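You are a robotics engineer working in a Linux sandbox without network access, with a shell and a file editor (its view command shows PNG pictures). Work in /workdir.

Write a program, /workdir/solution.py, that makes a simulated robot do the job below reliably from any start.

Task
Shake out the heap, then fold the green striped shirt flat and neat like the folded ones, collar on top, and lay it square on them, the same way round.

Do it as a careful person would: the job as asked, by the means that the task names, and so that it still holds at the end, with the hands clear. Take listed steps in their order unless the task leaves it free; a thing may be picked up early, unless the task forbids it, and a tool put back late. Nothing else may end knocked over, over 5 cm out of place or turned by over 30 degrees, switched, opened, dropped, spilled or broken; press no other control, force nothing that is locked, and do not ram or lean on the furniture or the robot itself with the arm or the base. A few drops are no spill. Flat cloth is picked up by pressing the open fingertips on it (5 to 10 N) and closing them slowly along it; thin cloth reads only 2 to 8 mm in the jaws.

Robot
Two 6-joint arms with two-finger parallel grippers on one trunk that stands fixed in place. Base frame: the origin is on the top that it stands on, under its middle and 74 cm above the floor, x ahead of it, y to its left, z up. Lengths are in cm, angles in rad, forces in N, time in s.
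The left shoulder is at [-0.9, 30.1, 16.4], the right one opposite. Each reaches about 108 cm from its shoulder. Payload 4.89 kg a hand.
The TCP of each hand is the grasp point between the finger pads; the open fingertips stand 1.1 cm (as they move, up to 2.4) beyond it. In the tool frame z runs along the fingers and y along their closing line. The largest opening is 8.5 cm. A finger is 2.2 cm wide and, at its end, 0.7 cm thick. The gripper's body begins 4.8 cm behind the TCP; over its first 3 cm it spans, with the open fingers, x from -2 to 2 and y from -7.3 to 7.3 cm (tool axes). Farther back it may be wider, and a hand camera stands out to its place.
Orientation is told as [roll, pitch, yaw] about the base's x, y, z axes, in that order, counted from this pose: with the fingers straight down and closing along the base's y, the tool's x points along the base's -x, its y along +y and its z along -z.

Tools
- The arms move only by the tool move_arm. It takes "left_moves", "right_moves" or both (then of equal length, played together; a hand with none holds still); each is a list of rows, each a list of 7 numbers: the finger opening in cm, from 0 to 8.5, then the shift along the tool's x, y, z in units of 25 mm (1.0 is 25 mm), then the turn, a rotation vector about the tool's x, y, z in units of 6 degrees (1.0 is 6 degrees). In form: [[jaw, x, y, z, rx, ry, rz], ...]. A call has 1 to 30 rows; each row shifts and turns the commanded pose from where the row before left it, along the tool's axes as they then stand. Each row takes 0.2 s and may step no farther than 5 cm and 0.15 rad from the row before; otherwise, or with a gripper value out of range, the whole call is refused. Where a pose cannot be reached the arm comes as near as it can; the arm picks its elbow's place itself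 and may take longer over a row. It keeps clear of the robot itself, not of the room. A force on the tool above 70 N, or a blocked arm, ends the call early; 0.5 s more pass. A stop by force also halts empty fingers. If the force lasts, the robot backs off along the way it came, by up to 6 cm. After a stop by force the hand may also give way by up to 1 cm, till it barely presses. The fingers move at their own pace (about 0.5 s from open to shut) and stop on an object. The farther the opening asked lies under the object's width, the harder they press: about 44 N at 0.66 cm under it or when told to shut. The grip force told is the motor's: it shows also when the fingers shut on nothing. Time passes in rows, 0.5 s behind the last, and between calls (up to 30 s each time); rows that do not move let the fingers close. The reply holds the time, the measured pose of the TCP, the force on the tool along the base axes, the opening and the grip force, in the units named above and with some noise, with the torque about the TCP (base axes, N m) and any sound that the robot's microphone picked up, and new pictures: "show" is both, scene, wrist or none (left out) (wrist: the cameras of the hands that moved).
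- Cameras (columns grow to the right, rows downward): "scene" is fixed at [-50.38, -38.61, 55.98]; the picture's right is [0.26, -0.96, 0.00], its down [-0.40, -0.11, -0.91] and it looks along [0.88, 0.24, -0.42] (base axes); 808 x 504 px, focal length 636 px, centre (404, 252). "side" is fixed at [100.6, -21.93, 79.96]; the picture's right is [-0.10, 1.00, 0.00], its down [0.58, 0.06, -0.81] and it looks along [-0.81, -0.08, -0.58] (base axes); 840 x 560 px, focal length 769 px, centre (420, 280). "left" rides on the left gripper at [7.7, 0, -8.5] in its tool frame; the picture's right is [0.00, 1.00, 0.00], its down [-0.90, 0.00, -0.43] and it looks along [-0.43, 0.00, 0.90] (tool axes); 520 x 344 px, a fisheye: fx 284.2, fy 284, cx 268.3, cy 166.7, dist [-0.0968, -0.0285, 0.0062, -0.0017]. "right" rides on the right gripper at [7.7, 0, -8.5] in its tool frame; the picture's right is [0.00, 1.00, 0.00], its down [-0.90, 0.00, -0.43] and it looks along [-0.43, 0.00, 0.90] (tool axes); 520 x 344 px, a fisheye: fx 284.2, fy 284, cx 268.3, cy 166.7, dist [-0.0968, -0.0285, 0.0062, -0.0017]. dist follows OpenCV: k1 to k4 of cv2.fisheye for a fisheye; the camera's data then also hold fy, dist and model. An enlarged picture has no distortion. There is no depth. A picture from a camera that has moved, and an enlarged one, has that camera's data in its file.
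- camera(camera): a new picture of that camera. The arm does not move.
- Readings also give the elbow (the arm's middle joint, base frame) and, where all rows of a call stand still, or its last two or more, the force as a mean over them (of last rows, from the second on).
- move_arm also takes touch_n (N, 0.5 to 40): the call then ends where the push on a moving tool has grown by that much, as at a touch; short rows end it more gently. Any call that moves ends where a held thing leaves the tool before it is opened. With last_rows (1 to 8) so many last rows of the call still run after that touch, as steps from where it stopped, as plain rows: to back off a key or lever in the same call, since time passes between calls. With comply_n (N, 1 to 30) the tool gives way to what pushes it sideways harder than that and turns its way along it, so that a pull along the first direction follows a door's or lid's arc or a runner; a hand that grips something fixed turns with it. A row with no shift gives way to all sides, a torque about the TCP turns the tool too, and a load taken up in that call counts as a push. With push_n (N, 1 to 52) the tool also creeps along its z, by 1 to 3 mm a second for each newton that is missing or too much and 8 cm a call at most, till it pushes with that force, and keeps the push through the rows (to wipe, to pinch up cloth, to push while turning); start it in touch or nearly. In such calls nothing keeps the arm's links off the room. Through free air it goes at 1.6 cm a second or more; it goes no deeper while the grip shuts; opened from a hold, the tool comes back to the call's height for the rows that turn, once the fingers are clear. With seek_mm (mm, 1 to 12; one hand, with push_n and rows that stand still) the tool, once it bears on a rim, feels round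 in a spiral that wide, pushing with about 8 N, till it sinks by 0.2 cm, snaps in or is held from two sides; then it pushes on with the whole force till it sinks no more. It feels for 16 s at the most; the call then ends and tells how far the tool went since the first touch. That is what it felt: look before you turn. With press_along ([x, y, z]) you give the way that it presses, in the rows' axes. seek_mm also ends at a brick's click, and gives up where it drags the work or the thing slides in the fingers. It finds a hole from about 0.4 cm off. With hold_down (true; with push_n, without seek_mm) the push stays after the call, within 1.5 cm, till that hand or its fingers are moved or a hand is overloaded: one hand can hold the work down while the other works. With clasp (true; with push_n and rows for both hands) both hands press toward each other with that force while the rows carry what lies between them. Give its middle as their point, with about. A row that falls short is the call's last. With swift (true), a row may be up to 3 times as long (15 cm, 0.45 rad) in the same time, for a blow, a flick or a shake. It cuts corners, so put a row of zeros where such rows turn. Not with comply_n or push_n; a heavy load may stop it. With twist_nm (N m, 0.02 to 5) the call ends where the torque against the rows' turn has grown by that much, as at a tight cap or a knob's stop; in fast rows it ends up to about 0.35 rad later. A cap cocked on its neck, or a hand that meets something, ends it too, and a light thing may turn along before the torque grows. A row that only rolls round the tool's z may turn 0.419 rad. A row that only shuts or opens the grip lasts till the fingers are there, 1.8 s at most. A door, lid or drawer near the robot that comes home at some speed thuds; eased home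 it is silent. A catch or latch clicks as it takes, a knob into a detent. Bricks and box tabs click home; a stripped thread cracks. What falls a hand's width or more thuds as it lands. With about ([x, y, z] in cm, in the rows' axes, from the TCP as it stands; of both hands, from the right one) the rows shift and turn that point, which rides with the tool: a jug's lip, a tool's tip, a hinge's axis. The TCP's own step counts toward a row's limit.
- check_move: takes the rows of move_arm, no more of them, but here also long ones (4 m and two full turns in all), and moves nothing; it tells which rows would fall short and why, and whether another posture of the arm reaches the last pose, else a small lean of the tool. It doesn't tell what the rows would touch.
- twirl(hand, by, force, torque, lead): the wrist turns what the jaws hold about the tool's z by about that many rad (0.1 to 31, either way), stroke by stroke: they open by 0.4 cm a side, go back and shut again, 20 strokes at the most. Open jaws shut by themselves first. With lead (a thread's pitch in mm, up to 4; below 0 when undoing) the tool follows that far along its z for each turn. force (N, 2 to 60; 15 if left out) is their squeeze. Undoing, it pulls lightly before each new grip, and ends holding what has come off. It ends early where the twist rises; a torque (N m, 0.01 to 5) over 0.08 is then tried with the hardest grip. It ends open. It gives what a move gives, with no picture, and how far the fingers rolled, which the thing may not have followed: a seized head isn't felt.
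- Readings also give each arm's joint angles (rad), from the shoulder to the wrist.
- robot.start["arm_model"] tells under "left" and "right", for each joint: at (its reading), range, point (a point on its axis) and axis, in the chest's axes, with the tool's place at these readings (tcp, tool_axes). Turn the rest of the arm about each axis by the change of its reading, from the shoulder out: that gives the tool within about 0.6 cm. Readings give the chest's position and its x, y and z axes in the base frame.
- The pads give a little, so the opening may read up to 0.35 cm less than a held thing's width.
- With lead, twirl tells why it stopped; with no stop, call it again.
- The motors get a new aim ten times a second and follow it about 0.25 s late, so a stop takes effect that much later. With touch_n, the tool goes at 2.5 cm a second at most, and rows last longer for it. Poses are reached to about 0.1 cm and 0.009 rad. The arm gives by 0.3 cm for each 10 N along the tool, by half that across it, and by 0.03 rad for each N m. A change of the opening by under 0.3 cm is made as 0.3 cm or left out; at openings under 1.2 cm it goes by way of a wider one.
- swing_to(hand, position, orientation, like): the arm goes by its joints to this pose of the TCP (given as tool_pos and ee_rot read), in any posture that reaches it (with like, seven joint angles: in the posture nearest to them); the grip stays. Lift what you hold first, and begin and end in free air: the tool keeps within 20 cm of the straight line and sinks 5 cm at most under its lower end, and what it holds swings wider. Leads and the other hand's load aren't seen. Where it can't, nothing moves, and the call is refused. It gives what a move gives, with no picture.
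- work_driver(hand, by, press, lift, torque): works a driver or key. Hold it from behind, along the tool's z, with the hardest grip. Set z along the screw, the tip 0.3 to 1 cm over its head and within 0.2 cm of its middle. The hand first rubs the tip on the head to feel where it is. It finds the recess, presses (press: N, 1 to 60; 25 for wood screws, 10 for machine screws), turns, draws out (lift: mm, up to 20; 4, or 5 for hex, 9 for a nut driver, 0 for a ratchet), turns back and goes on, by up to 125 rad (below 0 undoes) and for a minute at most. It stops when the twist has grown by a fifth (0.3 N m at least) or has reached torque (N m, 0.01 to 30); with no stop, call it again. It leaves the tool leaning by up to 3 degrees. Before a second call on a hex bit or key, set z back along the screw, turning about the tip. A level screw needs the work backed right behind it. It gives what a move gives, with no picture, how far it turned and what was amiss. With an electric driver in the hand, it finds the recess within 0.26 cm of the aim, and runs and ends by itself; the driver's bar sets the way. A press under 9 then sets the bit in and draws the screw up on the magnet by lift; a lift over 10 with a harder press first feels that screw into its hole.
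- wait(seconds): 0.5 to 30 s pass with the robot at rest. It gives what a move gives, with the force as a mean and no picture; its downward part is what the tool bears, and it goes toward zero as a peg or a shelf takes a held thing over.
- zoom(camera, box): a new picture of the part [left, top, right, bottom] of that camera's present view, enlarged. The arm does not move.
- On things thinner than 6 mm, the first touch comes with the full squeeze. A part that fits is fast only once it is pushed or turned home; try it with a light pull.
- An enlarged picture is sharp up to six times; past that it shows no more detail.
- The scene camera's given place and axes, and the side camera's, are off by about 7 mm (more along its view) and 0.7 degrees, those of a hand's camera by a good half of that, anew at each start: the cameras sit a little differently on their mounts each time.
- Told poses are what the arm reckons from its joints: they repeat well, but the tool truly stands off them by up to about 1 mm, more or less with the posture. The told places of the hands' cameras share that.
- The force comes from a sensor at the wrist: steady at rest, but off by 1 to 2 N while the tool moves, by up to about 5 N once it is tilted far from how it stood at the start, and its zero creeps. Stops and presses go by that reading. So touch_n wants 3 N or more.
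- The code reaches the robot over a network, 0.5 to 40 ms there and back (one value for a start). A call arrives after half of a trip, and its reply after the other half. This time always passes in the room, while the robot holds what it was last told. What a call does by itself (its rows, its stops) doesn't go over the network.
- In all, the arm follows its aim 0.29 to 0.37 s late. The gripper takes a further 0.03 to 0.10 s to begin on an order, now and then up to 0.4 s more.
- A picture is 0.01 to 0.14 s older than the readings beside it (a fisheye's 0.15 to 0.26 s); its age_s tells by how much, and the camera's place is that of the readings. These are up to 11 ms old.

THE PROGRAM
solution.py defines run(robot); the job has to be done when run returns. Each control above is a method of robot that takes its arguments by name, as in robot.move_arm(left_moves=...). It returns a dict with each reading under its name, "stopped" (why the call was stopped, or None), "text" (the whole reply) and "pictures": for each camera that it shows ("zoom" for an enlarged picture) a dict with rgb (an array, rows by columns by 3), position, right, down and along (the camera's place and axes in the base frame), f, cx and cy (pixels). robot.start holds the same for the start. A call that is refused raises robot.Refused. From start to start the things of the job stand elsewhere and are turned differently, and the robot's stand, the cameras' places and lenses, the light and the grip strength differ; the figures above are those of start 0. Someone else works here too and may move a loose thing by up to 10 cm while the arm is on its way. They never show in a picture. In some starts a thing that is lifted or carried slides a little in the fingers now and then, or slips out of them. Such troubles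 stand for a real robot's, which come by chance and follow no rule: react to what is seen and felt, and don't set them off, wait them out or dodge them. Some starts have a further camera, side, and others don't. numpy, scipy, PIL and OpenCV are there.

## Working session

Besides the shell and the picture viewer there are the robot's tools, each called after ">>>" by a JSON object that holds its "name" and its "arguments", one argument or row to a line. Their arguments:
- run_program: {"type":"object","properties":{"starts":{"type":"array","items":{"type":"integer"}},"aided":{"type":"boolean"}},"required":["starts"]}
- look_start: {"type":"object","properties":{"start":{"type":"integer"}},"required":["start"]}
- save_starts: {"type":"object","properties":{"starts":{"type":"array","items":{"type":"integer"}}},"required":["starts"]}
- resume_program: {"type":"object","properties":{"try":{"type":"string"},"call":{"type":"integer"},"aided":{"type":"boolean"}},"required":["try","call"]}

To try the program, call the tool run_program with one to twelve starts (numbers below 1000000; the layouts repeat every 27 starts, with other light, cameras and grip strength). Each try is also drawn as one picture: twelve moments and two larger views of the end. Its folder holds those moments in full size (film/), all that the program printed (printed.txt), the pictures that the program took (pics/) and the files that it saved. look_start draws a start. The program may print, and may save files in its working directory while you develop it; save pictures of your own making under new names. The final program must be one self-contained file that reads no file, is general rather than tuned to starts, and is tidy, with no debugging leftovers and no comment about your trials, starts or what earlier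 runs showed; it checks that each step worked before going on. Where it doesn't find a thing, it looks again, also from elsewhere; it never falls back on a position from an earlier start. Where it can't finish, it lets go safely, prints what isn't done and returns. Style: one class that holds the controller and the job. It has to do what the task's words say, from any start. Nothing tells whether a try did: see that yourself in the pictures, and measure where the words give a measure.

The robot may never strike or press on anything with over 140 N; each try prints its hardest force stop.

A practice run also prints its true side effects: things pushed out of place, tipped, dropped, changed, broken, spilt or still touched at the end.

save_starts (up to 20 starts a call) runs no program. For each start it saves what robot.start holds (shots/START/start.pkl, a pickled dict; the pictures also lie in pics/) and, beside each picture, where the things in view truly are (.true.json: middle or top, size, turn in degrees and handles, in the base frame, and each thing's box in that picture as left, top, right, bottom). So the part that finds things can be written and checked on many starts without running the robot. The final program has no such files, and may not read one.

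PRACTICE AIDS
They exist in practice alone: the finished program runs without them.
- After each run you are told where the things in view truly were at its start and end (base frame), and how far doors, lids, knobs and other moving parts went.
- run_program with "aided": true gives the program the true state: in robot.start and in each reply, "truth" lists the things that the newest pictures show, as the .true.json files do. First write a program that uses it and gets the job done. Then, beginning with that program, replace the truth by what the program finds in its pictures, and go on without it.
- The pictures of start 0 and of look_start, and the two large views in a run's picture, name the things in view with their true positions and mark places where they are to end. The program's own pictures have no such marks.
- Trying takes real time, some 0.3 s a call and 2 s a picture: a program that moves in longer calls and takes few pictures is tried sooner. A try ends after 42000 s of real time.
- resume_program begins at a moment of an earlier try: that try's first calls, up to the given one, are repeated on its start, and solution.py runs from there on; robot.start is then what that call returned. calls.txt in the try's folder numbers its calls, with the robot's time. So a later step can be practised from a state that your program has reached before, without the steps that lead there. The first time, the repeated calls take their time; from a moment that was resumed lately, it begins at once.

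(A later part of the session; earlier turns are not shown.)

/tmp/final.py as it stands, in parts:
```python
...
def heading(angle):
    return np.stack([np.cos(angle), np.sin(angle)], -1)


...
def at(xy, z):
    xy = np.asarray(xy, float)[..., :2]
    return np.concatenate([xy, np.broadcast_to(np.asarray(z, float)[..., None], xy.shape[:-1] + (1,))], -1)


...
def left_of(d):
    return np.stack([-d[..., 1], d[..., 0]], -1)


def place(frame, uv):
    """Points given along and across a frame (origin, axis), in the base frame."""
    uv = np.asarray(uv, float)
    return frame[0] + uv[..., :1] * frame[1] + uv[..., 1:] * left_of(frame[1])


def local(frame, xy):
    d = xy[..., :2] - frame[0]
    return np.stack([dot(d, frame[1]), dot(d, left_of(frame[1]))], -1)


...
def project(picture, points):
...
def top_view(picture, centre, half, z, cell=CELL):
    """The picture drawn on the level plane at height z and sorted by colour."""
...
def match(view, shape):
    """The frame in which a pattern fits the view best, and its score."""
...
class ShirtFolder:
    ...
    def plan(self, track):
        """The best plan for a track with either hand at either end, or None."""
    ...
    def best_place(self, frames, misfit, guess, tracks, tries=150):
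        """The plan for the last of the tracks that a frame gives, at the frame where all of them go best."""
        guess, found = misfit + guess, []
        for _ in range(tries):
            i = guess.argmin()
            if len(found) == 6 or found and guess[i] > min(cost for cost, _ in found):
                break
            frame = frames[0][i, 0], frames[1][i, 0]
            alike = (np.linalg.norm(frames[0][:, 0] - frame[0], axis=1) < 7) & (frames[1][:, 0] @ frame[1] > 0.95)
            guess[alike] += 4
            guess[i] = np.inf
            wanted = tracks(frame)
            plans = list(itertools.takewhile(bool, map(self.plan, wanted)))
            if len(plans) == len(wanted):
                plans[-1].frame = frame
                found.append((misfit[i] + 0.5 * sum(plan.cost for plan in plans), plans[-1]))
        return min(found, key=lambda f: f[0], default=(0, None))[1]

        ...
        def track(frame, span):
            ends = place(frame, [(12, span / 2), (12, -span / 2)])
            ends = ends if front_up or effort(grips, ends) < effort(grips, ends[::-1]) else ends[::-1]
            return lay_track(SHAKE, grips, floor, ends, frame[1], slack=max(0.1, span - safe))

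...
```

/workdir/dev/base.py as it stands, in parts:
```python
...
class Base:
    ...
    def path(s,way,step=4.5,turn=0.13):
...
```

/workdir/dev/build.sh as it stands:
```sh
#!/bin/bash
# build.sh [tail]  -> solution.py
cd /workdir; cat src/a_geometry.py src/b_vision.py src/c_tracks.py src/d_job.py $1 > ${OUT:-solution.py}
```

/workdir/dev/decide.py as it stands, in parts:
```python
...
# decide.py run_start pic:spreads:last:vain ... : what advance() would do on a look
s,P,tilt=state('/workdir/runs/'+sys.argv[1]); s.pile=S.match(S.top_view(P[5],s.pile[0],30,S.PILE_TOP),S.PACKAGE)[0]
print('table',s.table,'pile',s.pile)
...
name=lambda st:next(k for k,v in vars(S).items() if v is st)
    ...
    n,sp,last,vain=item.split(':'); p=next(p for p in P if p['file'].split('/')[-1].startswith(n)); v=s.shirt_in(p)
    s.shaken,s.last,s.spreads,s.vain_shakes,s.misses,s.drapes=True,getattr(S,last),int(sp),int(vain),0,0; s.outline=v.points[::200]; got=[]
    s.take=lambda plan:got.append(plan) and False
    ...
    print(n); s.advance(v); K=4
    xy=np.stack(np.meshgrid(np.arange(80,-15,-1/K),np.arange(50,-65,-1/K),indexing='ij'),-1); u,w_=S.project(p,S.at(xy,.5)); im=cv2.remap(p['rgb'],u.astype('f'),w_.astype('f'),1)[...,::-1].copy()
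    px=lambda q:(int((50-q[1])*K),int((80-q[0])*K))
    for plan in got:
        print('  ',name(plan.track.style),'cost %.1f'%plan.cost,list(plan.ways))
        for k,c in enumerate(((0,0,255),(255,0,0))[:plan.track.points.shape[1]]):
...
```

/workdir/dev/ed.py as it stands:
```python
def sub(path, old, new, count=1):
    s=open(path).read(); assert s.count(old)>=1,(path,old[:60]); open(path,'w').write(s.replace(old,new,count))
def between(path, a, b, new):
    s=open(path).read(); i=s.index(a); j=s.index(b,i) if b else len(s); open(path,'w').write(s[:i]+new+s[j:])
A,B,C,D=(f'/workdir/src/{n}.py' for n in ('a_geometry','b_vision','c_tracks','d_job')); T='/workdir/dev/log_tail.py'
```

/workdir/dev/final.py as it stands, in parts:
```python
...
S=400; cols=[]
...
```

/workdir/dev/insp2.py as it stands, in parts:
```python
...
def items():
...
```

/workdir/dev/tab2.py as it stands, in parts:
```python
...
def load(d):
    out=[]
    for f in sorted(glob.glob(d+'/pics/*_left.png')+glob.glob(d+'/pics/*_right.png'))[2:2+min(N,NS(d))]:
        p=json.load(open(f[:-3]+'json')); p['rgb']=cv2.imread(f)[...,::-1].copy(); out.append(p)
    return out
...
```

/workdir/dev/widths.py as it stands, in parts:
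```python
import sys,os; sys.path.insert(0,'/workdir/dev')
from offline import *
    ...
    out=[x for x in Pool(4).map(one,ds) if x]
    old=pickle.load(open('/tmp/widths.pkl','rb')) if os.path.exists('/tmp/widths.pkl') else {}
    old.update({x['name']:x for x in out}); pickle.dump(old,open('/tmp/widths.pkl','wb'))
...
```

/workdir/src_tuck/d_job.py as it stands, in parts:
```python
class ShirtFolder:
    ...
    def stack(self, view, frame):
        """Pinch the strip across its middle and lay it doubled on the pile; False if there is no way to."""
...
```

View /tmp/h.jpg

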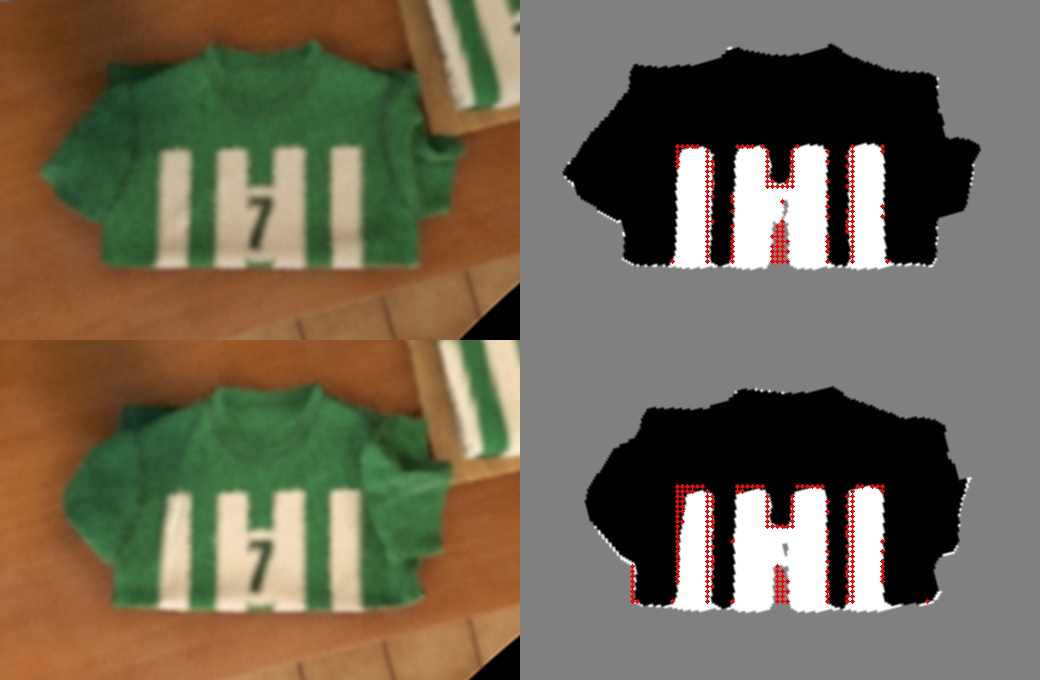

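```bash
cd /workdir && python - <<'E'
exec(open('dev/ed.py').read())
sub('dev/decide.py',"s.shaken,s.last,s.spreads,s.vain_shakes,s.misses,s.drapes=True,getattr(S,last),int(sp),int(vain),0,0","s.shaken,s.last,s.spreads,s.vain_shakes,s.misses,s.drapes=int(sp)>=0,getattr(S,last,None),max(0,int(sp)),int(vain),0,0")
sub('dev/decide.py',"print('  ',name(plan.track.style),'cost %.1f'%plan.cost,list(plan.ways))","print('  ',name(plan.track.style),'cost %.1f'%plan.cost,'total %.1f'%getattr(plan,'total',-1),list(plan.ways))")
sub('dev/decide.py',"np.arange(80,-15,-1/K),np.arange(50,-65,-1/K)","np.arange(80,-45,-1/K),np.arange(65,-65,-1/K)")
sub('dev/decide.py',"int((50-q[1])*K)","int((65-q[1])*K)")
sub('dev/decide.py',"K=4","K=3.4")
sub('dev/decide.py',"    for plan in got:","    for fr,h in ((s.table,S.TABLE),(s.pile,S.BOARD)): cv2.polylines(im,[np.array([px(q) for q in S.place(fr,h*[(1,1),(1,-1),(-1,-1),(-1,1)])])],True,(0,255,255),1)\n    for plan in got:")
sub('dev/decide.py',"S.match(S.top_view(P[5],s.pile[0],30,S.PILE_TOP),S.PACKAGE)[0]","S.match(S.top_view(P[5],s.pile[0],24,S.PILE_TOP),S.PACKAGE)[0]")
sub(D,'''                plans[-1].frame = frame
                found.append((misfit[i] + 0.5 * sum(plan.cost for plan in plans), plans[-1]))''','''                plans[-1].frame, plans[-1].total = frame, misfit[i] + 0.5 * sum(plan.cost for plan in plans)
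                found.append((plans[-1].total, plans[-1]))''')
E
OUT=/tmp/final.py bash dev/build.sh; time OMP_NUM_THREADS=1 python dev/decide.py 056_start270 018:-1:x:0 031:-1:DRAG:0 051:0:SHAKE:1 069:0:SHAKE:1 089:0:SHAKE:2 101:0:DRAG:2 118:0:SHAKE:3 128:1:SPREAD:0 143:1:SHAKE:1 163:2:SPREAD:0 181:2:SHAKE:1 195:2:SHAKE:2 222:2:SHAKE:4 275:2:SHAKE:4 298:3:SPREAD:0 315:3:SHAKE:1
```

```text
table (array([15.58072731, 14.24242926]), array([0.70095754, 0.71320301])) pile (array([40.30768198, 11.99802113]), array([-0.80970077,  0.58684296]))
018
   drag True 0.2s 
   DRAG cost 0.5 total 1.9 ['left']
031
   shake True 2.9s [[22.5, -6.2], [19.2, -29.0]]
   SHAKE cost 5.1 total 4.3 ['left', 'right']
051
   shake True 12.5s [[17.3, -32.8], [39.2, -9.6]]
   SHAKE cost 8.4 total 10.6 ['right', 'left']
069
   shake False 34.1s [[-24.6, -9.1], [-25.6, 20.8]]
   shake False 24.0s [[-25.6, 20.8], [-21.3, -16.4]]
   shake True 24.2s [[-24.6, -9.1], [-12.8, -14.3]]
   SHAKE cost 8.8 total 16.8 ['right', 'left']
089
   shake False 28.9s [[-10.9, 8.8], [-40.1, -8.1]]
   shake False 32.9s [[-36.1, 2.6], [-10.9, 8.8]]
   shake False 29.6s [[-10.7, 8.6], [-39.5, -4.1]]
   shake False 33.3s [[-29.0, -10.7], [-10.9, 8.8]]
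   shake False 0.1s [[-40.3, -7.2], [-11.9, 2.6]]
   shake False 27.0s [[-11.2, 9.2], [-33.7, -10.3]]
   shake False 29.9s [[-10.7, 8.6], [-36.7, 2.0]]
   shake False 32.7s [[-33.7, -10.3], [-11.5, 4.3]]
   shake False 0.1s [[-37.0, 1.4], [-11.9, 2.6]]
   shake False 31.0s [[-21.2, 7.6], [-40.1, -8.1]]
   drag True 0.1s 
   DRAG cost 0.5 total 2.9 ['right']
101
   shake False 0.1s [[-7.8, -3.6], [-18.9, -28.3]]
   shake False 0.1s [[-3.4, -22.8], [-7.8, -3.6]]
   shake False 0.1s [[-7.8, -3.6], [-13.3, -28.8]]
   shake True 16.1s [[-3.4, -22.8], [-18.9, -28.3]]
   SHAKE cost 6.2 total 13.8 ['left', 'right']
118
   spread True 2.3s 
   SPREAD cost 2.9 total 8.4 ['right', 'left']
128
   shake False 0.0s [[44.8, 25.1], [54.0, 56.8]]
   shake True 21.1s [[30.8, 50.8], [58.3, 21.5]]
   SHAKE cost 3.6 total 13.9 ['left', 'right']
143
   spread True 3.3s 
   SPREAD cost 6.6 total 10.3 ['right', 'left']
163
   shake True 10.2s [[31.2, 28.0], [37.9, 60.7]]
   SHAKE cost 7.5 total 10.1 ['right', 'left']
181
   shake True 17.9s [[-6.0, -5.7], [3.6, 19.3]]
   SHAKE cost 10.9 total 13.0 ['right', 'left']
195
   shake True 15.2s [[11.1, -15.2], [-20.0, -30.5]]
   SHAKE cost 5.1 total 13.2 ['left', 'right']
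222
   shake True 4.3s [[67.5, 44.5], [35.4, 52.3]]
   SHAKE cost 11.8 total 16.6 ['left', 'right']
275
   shake True 15.0s [[33.2, 55.5], [56.0, 26.0]]
   SHAKE cost 3.5 total 12.5 ['left', 'right']
298
   shake True 14.0s [[67.0, 48.1], [28.7, 41.5]]
   SHAKE cost 14.7 total 12.1 ['left', 'right']
315
   shake True 19.6s [[29.4, -2.7], [16.6, 26.9]]
   SHAKE cost 10.1 total 9.8 ['right', 'left']
real	8m28.474s
user	8m22.411s
sys	0m2.490s
```

View /tmp/d.jpg

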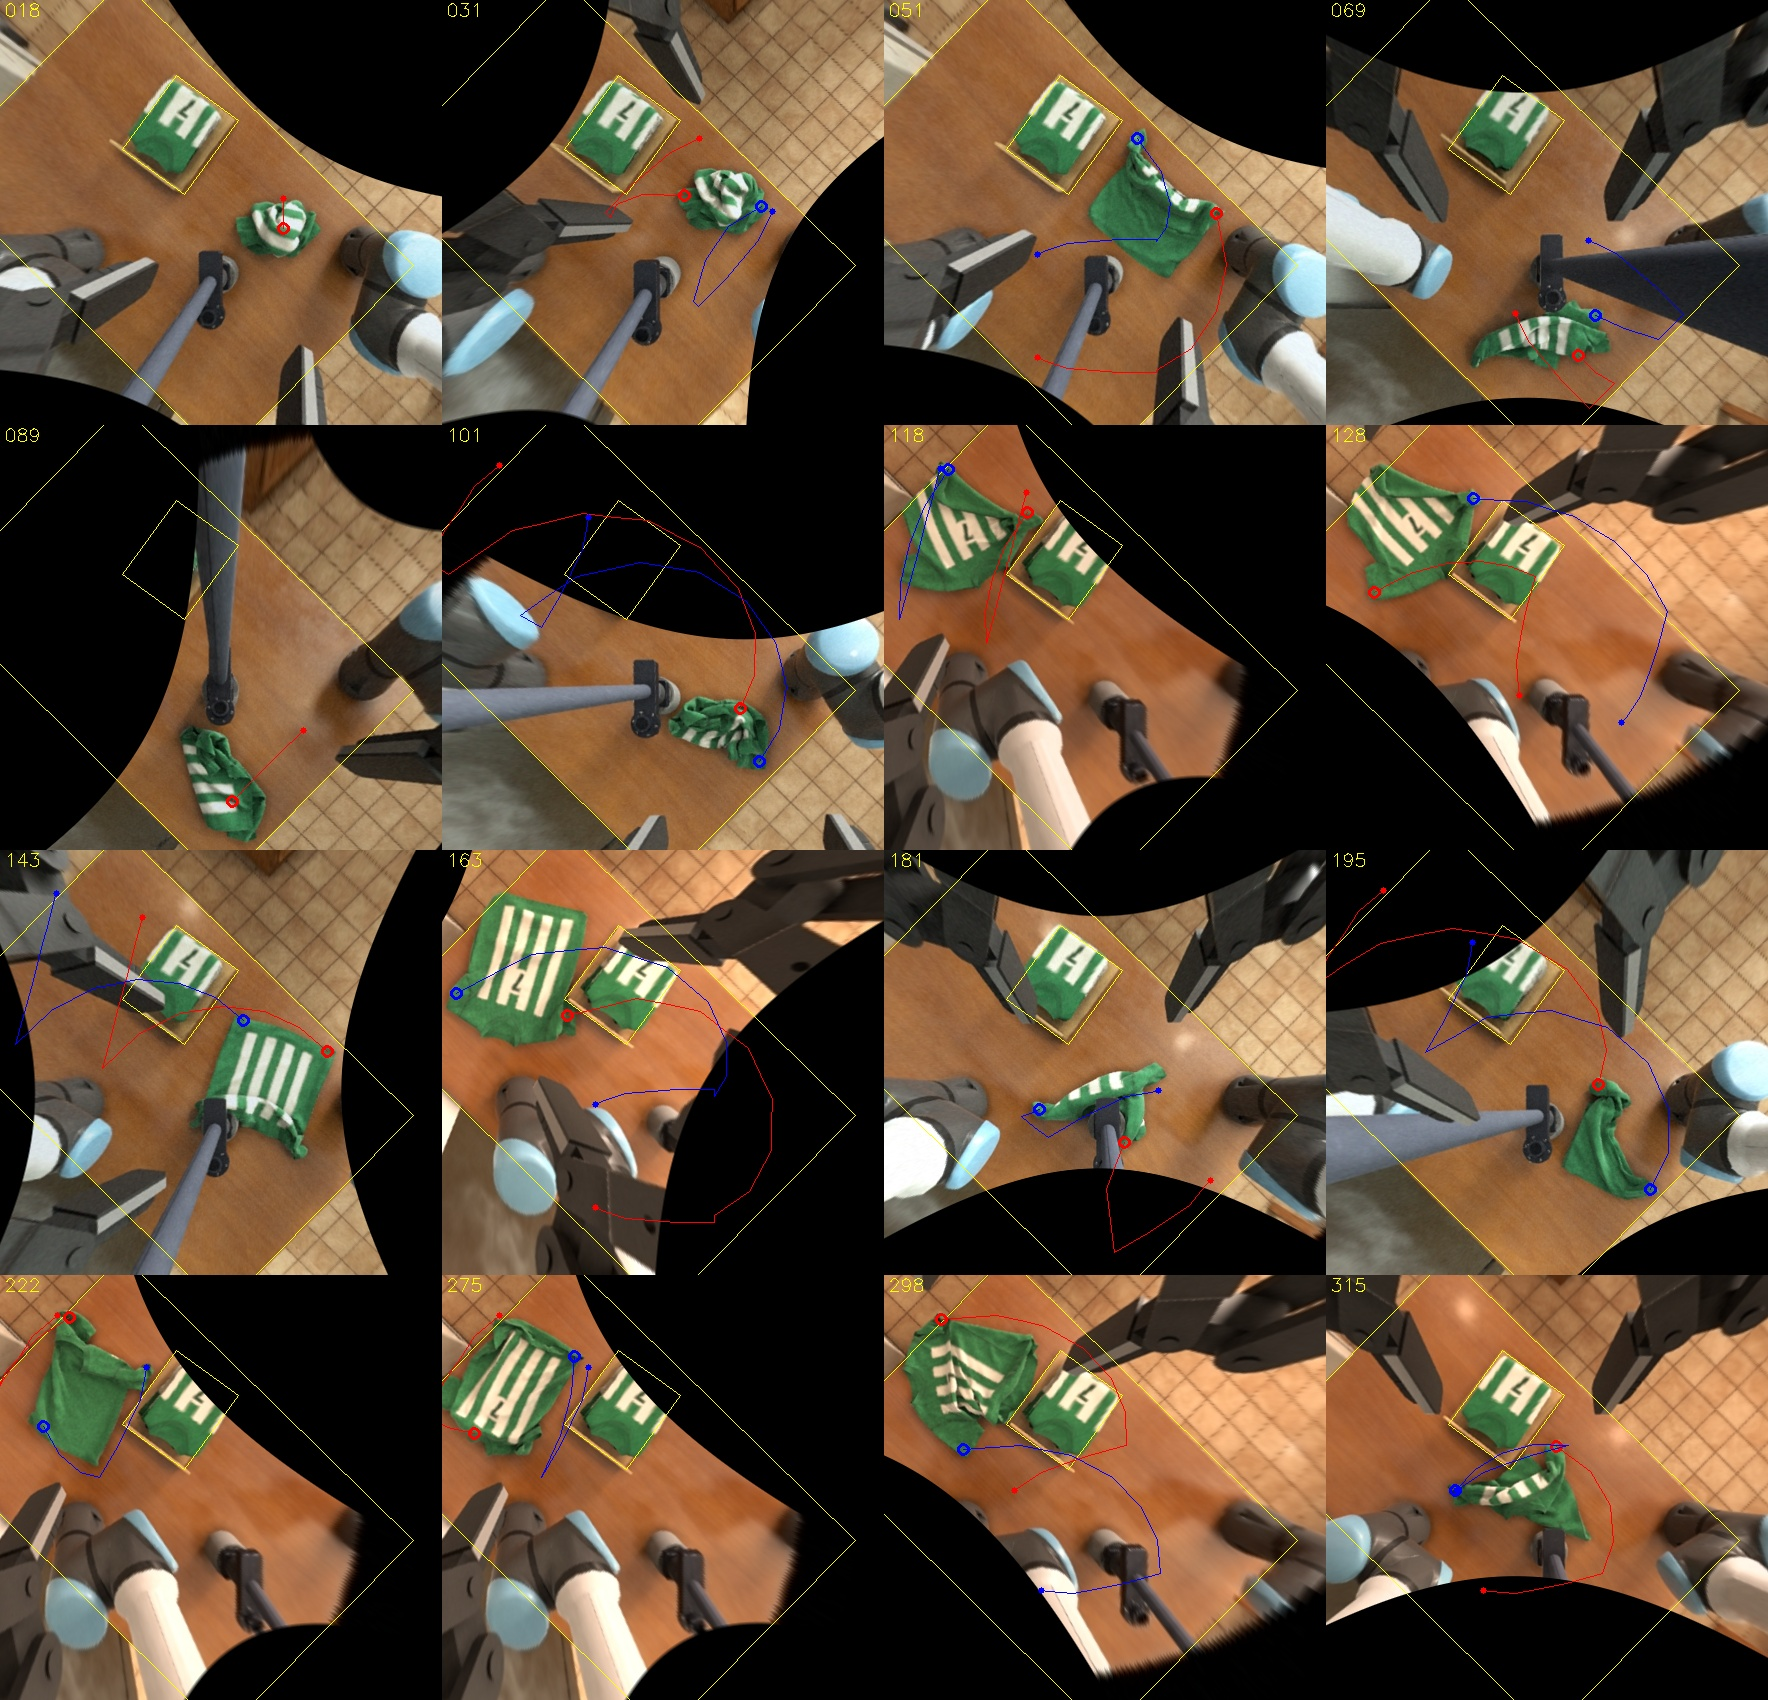

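```bash
cd /workdir && OMP_NUM_THREADS=1 python dev/widths.py 056 > /tmp/w056.txt; cat > /tmp/own.py <<'E'
import numpy as np,pickle,sys
sys.path.insert(0,'/workdir/dev')
from offline import *
D={241:((16.6,13.6,140),[[11.4,4.4],[10.6,7.3],[15.5,13.5,5.4],[12.8,11.6,6.7]],9.0),
242:((30.5,25.2,106),[[22.6,21.1],[22.7,24.1],[27.6,23.9],[29.7,26.3]],8.6),
244:((14.3,20.2,131),[[8.3,12.2],[7.3,16.4],[15.5,18.1],[12.1,19.6]],8.7),
245:((22.4,-19.5,-100),[[32.1,-19.1],[31.8,-23.4],[23.7,-18.6],[22.9,-22.7]],9.3),
246:((14.7,17.7,154),[[15.0,7.1],[16.1,11.2],[13.0,18.7],[11.7,17.7]],7.0),
247:((19.4,20.2,152),[[17.9,10.1],[15.4,14.5],[18.3,19.2],[17.0,20.3]],9.2),
248:((19.3,20.4,105),[[10.7,15.1],[9.9,19.8],[15.2,22.0],[16.8,23.6]],9.0),
249:((32.2,24.3,83),[[23.5,23.5],[22.4,25.7],[29.9,24.1],[30.6,27.3]],6.9),
250:((44.5,9.2,69),[[35.2,10.2],[35.9,11.0],[42.5,9.8],[44.0,11.8]],8.2),
251:((14.1,18.0,145),[[11.7,7.8],[9.3,11.7],[12.6,17.1],[11.1,18.9]],8.4),
252:((13.1,19.2,131),[[9.4,12.0],[7.8,14.1],[11.7,19.8],[11.3,19.4]],7.9),
253:((24.6,13.1,122),[[17.4,5.9],[16.1,9.8],[22.1,12.6],[21.6,14.4]],9.2),
254:((29.9,28.1,86),[[18.9,24.3],[20.5,31.6],[27.6,29.5],[29.7,29.7]],10.7),
256:((22,-19,-95),[[31.5,-17.6],[29.4,-20.4],[25.1,-20.2],[22.7,-22.5]],8.2),
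260:((24.3,-19.7,-111),[[33.0,-19.8],[32.9,-20.5],[26.3,-23.4],[23.8,-18.1]],7.2),
261:((-10.3,24,156),[[-12.6,14.2],[-14.3,18.1],[-11.6,26.4],[-12.1,23.0]],10.2),
262:((22.4,17.8,66),[[10.9,16.5],[14.9,23.9],[21.3,21.1],[22.1,19.5]],9.5),
263:((-9.3,23.5,157),[[-9.7,14.6],[-14.2,16.8],[-6.8,23.4],[-10.4,22.3]],10),
264:((22.2,17.6,66),[[12.1,17.6],[13.6,20.2],[20.0,22.4],[22.3,19.8]],8.3),
266:((29.5,23.5,93),[[20.8,19.8],[20.6,24.5],[27.7,25.6],[26.9,26.5]],8.6),
267:((22.3,20.6,108),[[14.9,16.9],[12.0,22.6],[18.5,22.2],[20.3,23.3]],10.4),
276:((32.2,24.3,83),[[21.9,21.2],[23.8,23.2],[29.1,28.0],[31.3,26.8]],7.8)}
W=pickle.load(open('/tmp/widths.pkl','rb')); np.set_printoptions(suppress=True,linewidth=200)
for n,(p,own,far) in sorted(D.items(),key=lambda kv:(kv[0]>253,kv[1][2])):
    x=next(v for k,v in W.items() if k.endswith(str(n))); s=x['way'][0]
    f=np.array(p[:2]),S.heading(np.radians(p[2]+90)); uv=S.local(f,np.array([o[:2] for o in own]))*(1,-s)
    v=S.left_of(x['pile'][1])*s
    tilt=[np.round(np.degrees(np.arcsin(-R[-14:-6,:2,2]@v))).astype(int).tolist() for R in x['R'].values()]
    print(n,s,'far',far,'hem v',np.sort(uv[:2,1]).round(1),'sleeves',uv[2:].round(1).tolist(),tilt)
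E
python /tmp/own.py
python - <<'E'
import pickle,sys
sys.path.insert(0,'/workdir/dev')
from offline import *
W=pickle.load(open('/tmp/widths.pkl','rb')); K=5.5; ims=[]
far={241:9,242:8.6,244:8.7,245:9.3,246:7,247:9.2,248:9,249:6.9,250:8.2,251:8.4,252:7.9,253:9.2,254:10.7,256:8.2,260:7.2,261:10.2,262:9.5,263:10,264:8.3,266:8.6,267:10.4,276:7.8,206:8,207:9.4,208:8.8,209:9.3,210:7.8,211:7.5,212:9,213:8.3,215:9,218:8.5,219:9,220:7.2,221:9.8,222:9.5,224:9.2,225:9.7,226:7.8,227:7.8,243:9.2,229:7.2,230:8.7,231:8.2,232:7.8,233:9.7,234:8.8,235:9.4,236:8.8,237:9,238:8.2,239:8.5,240:8.6}
key=lambda n:far[n]-.7*(n>253)
for n in sorted(far,key=key):
    x=next(v for k,v in W.items() if k.endswith(str(n))); s=x['way'][0]; p=x['half']
    xy=S.place(x['frame'],np.stack(np.meshgrid(np.arange(14,-14,-1/K),s*np.arange(23,-23,-1/K),indexing='ij'),-1)); u,w=S.project(p,S.at(xy,1))
    a=cv2.remap(p['rgb'],u.astype('f'),w.astype('f'),2)[...,::-1].copy(); a=np.clip(a*(170/np.percentile(a[...,1],80)),0,255).astype('u1'); cv2.putText(a,f'{n} {key(n):.1f}',(3,12),0,.45,(255,255,255),1); ims.append(a)
N=7
while len(ims)%N: ims.append(0*ims[0])
cv2.imwrite('/tmp/w.jpg',np.vstack([np.hstack(ims[i:i+N]) for i in range(0,len(ims),N)]),[1,90])
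E
```

```text
249 1 far 6.9 hem v [-1.9  0.2] sleeves [[2.3, -0.5], [2.0, 2.8]] [[-17, -17, -17, -20, -21, -19, -14, -14], [3, 3, 3, 7, 11, 14, 15, 15]]
246 1 far 7.0 hem v [-4.9 -4.1] sleeves [[-0.2, 2.0], [1.3, 2.7]] [[-3, -3, -2, -2, -1, 14, 30, 30], [0, 0, 0, 0, 0, 0, 0, 0]]
252 1 far 7.9 hem v [-3.  -0.4] sleeves [[0.7, 1.4], [1.2, 1.3]] [[4, 4, 4, 4, 5, 5, 19, 19], [0, 0, 0, 0, 0, 0, 0, 14]]
250 1 far 8.2 hem v [-2.4 -1.4] sleeves [[2.1, -0.2], [1.4, 2.2]] [[14, 14, 14, 14, 11, 6, 0, 0], [0, 0, 0, 0, 0, 0, 0, 0]]
251 1 far 8.4 hem v [-3.9  0.3] sleeves [[1.6, 0.7], [1.0, 3.0]] [[3, 3, 2, 2, 1, 15, 30, 30], [0, 0, 0, 0, 0, 0, 0, 0]]
242 1 far 8.6 hem v [-1.8  1.1] sleeves [[3.1, -0.5], [0.5, 1.3]] [[-15, -18, -13, -7, 1, 8, 14, 14], [0, 0, 0, 0, 0, 0, 0, 0]]
244 -1 far 8.7 hem v [-1.7  2.1] sleeves [[0.5, 2.4], [2.1, -1.0]] [[-20, -33, -33, -33, -32, -31, -29, -29], [6, 6, 6, 6, 4, -12, -14, -14]]
241 1 far 9.0 hem v [-1.9  0.5] sleeves [[0.8, 0.8], [4.0, 1.6]] [[-6, -6, -5, -4, -3, -1, 14, 14], [0, 0, 0, 0, 0, 0, 0, 0]]
248 1 far 9.0 hem v [-2.9  1.9] sleeves [[3.5, 2.6], [1.6, 3.7]] [[7, 7, 7, 5, 4, 2, 13, 13], [0, 0, 0, 0, 0, 15, 30, 30]]
247 1 far 9.2 hem v [-3.4  0.9] sleeves [[1.4, 0.5], [1.0, 2.2]] [[11, 1, 10, 8, 6, 17, 30, 30], [0, 0, 0, 0, 0, 0, 0, 0]]
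253 1 far 9.2 hem v [-2.3  1.7] sleeves [[2.4, 0.9], [1.9, 2.7]] [[-10, -10, -10, -8, -5, -3, 0, 0], [0, 0, 0, 0, 0, 0, 0, 0]]
245 1 far 9.3 hem v [-2.1  2.2] sleeves [[1.1, -1.1], [1.0, 3.1]] [[14, 14, 14, 11, 8, 4, 0, 0], [0, 0, 0, 0, 0, 0, 15, 15]]
260 1 far 7.2 hem v [-3.  -2.3] sleeves [[3.2, 2.7], [-1.0, -1.3]] [[15, 15, 15, 14, 10, 5, 0, 0], [0, 0, 0, 0, 0, 0, 15, 15]]
276 1 far 7.8 hem v [-4.3 -2.1] sleeves [[3.5, 3.3], [1.2, 2.4]] [[2, 2, 2, 2, 1, 1, 13, 13], [0, 0, 0, 0, 15, 30, 43, 43]]
256 1 far 8.2 hem v [-2.2  0.7] sleeves [[3.2, 0.9], [1.0, 3.4]] [[33, 33, 33, 33, 19, 17, 0, 0], [0, 0, 0, 0, 0, 0, 15, 15]]
264 1 far 8.3 hem v [-4.1 -1.1] sleeves [[4.0, 3.5], [0.8, 2.1]] [[-18, 2, 2, 5, 9, -2, 0, 0], [0, -12, -12, -13, 0, 15, 30, 30]]
266 1 far 8.6 hem v [-3.2  1.5] sleeves [[1.7, 2.2], [2.4, 3.1]] [[-11, -19, -15, -8, 0, 8, 14, 14], [0, 0, 0, 0, 0, 0, 15, 15]]
262 1 far 9.5 hem v [-5.9  2.5] sleeves [[2.3, 2.6], [1.0, 1.4]] [[8, 15, 14, 21, 20, 1, -5, -5], [0, 0, 0, 14, 10, 33, 29, 29]]
263 1 far 10 hem v [-3.1  1.9] sleeves [[-0.9, -2.3], [1.5, 0.5]] [[33, 47, 61, 61, 60, 60, 60, 60], [-8, 6, 21, 23, 25, 13, 0, 0]]
261 1 far 10.2 hem v [-1.9  1.3] sleeves [[-1.7, 2.2], [1.6, 1.2]] [[46, 47, 61, 61, 59, 60, 60, 60], [5, 7, 22, 24, 26, 13, 0, 0]]
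267 1 far 10.4 hem v [-1.2  5.1] sleeves [[3.1, 2.7], [1.1, 3.2]] [[-27, -18, -6, 18, 21, 20, 29, 29], [0, 0, 0, 3, 18, 27, 30, 30]]
254 1 far 10.7 hem v [-4.6  2.8] sleeves [[2.4, 1.2], [0.3, 1.6]] [[6, 6, 6, 5, 3, 3, 13, 26], [0, 0, 0, 0, 15, 31, 43, 57]]
```

View /tmp/w.jpg

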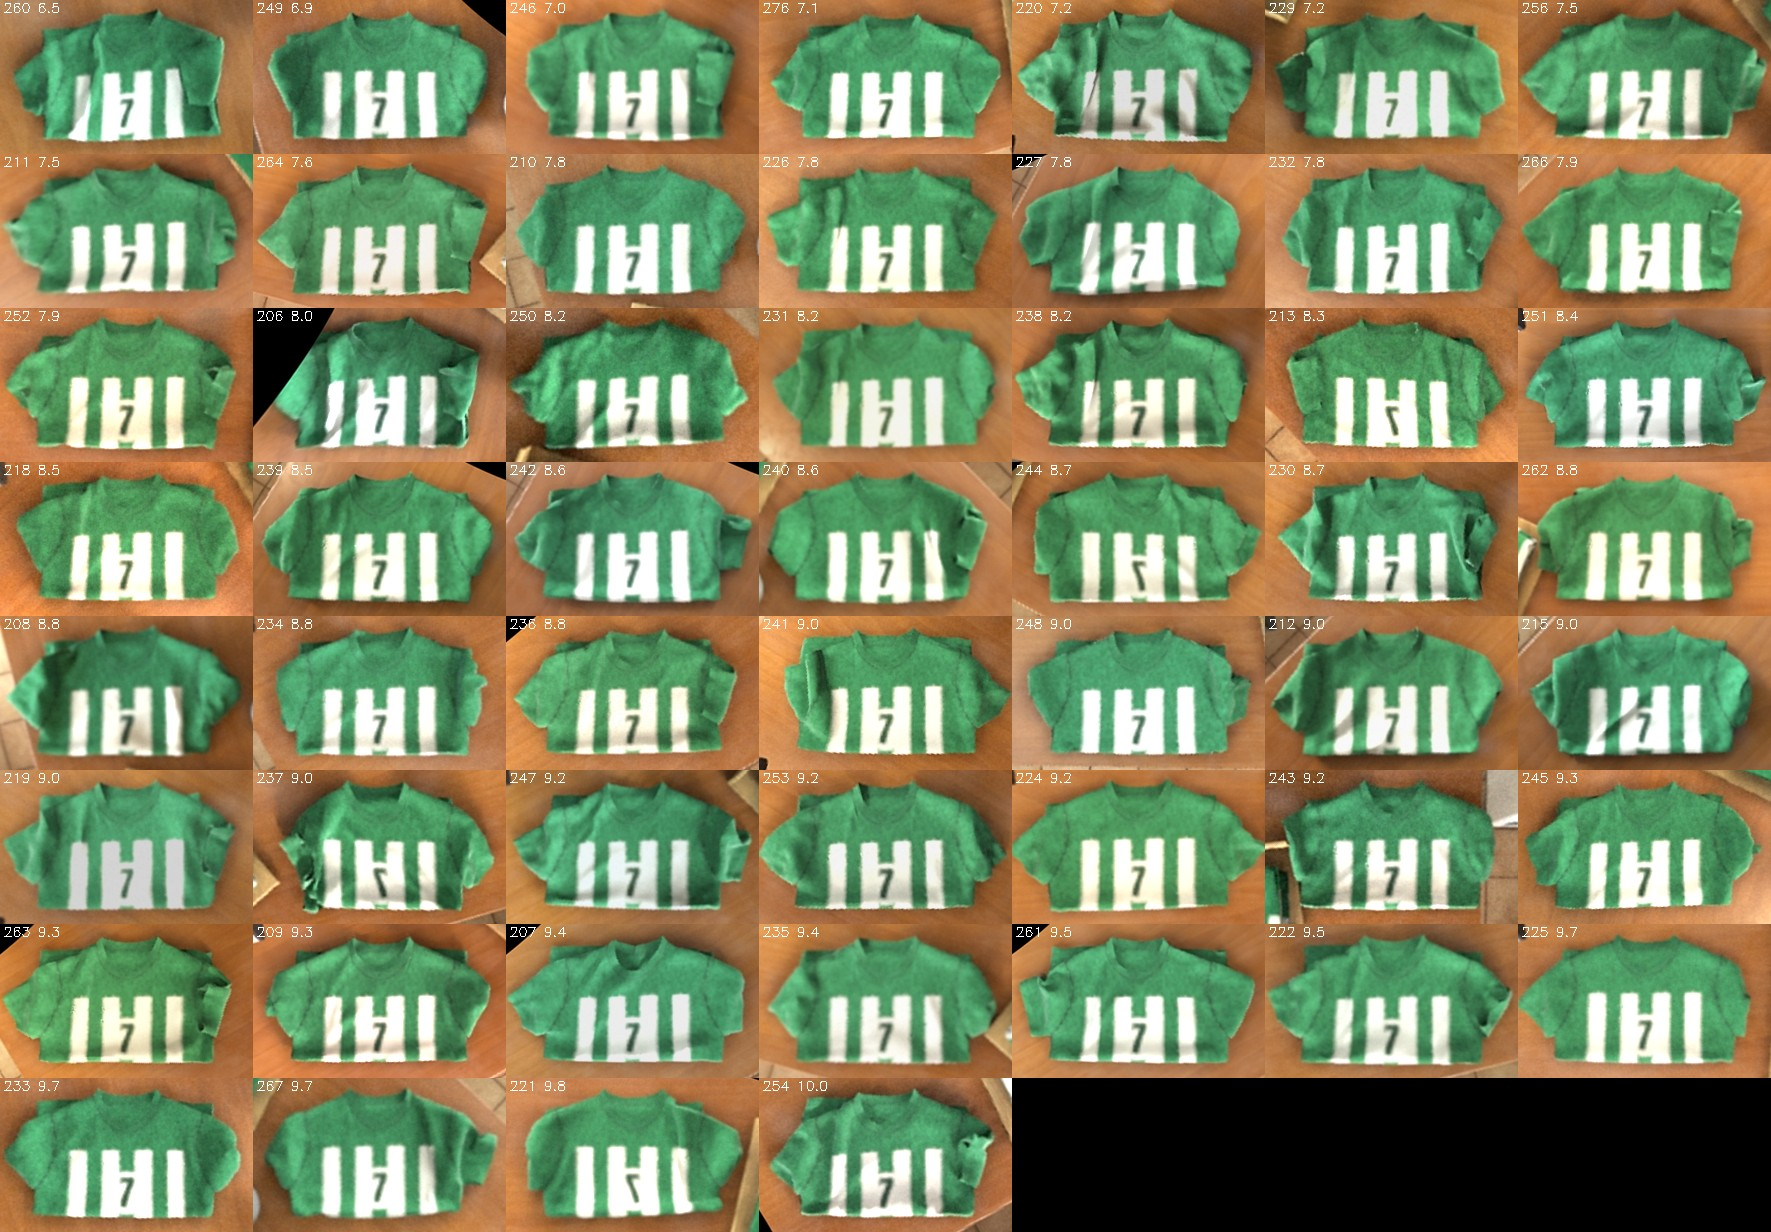

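```bash
cd /workdir; ls; wc -l src/*.py; ls dev
```

```text
__pycache__
dev
pics
runs
shots
solution.py
src
src_022
src_024
src_025
src_026
src_038
src_040
src_041
src_047
src_048
src_049
src_054
src_056
src_tuck
src_v8
start0
  194 src/a_geometry.py
  250 src/b_vision.py
  123 src/c_tracks.py
  716 src/d_job.py
 1283 total
__pycache__
base.py
batch3.py
build.sh
calib.py
calib2.py
colours.py
costs.sh
ctl.py
ctl_old.py
cyc.py
decide.py
drapres.sh
ed.py
ends.py
exp_base.py
exp_tail.py
fin.py
final.py
flare.py
gap_tail.py
gapfit.py
geo.py
halves.py
halves2.py
hangs.py
head200.py
height.py
hems.py
hfold.py
insp.py
insp2.py
kin.py
lay.py
layouts.json
layouts_old.json
log.py
log_tail.py
m1.jpg
m2.jpg
margin.py
mock.py
mockall.sh
mont.py
motion.py
moves.py
offline.py
offs.py
one.py
patreach.py
patres.sh
regress.py
replan.py
res.py
scores.py
seq.py
show.py
sim.py
solution_048.py
solution_054.py
stages.py
sweep.py
tab2.py
tab3.py
tables.py
tabref.json
tabtest.py
tex.py
unf.py
unf_tail.py
v0.py
v10.py
v11.py
v4.py
v5.py
v6.py
v7.py
v8.py
v9.py
votes.py
why.py
why2.py
why3.py
widths.py
widths2.py
xs.py
```

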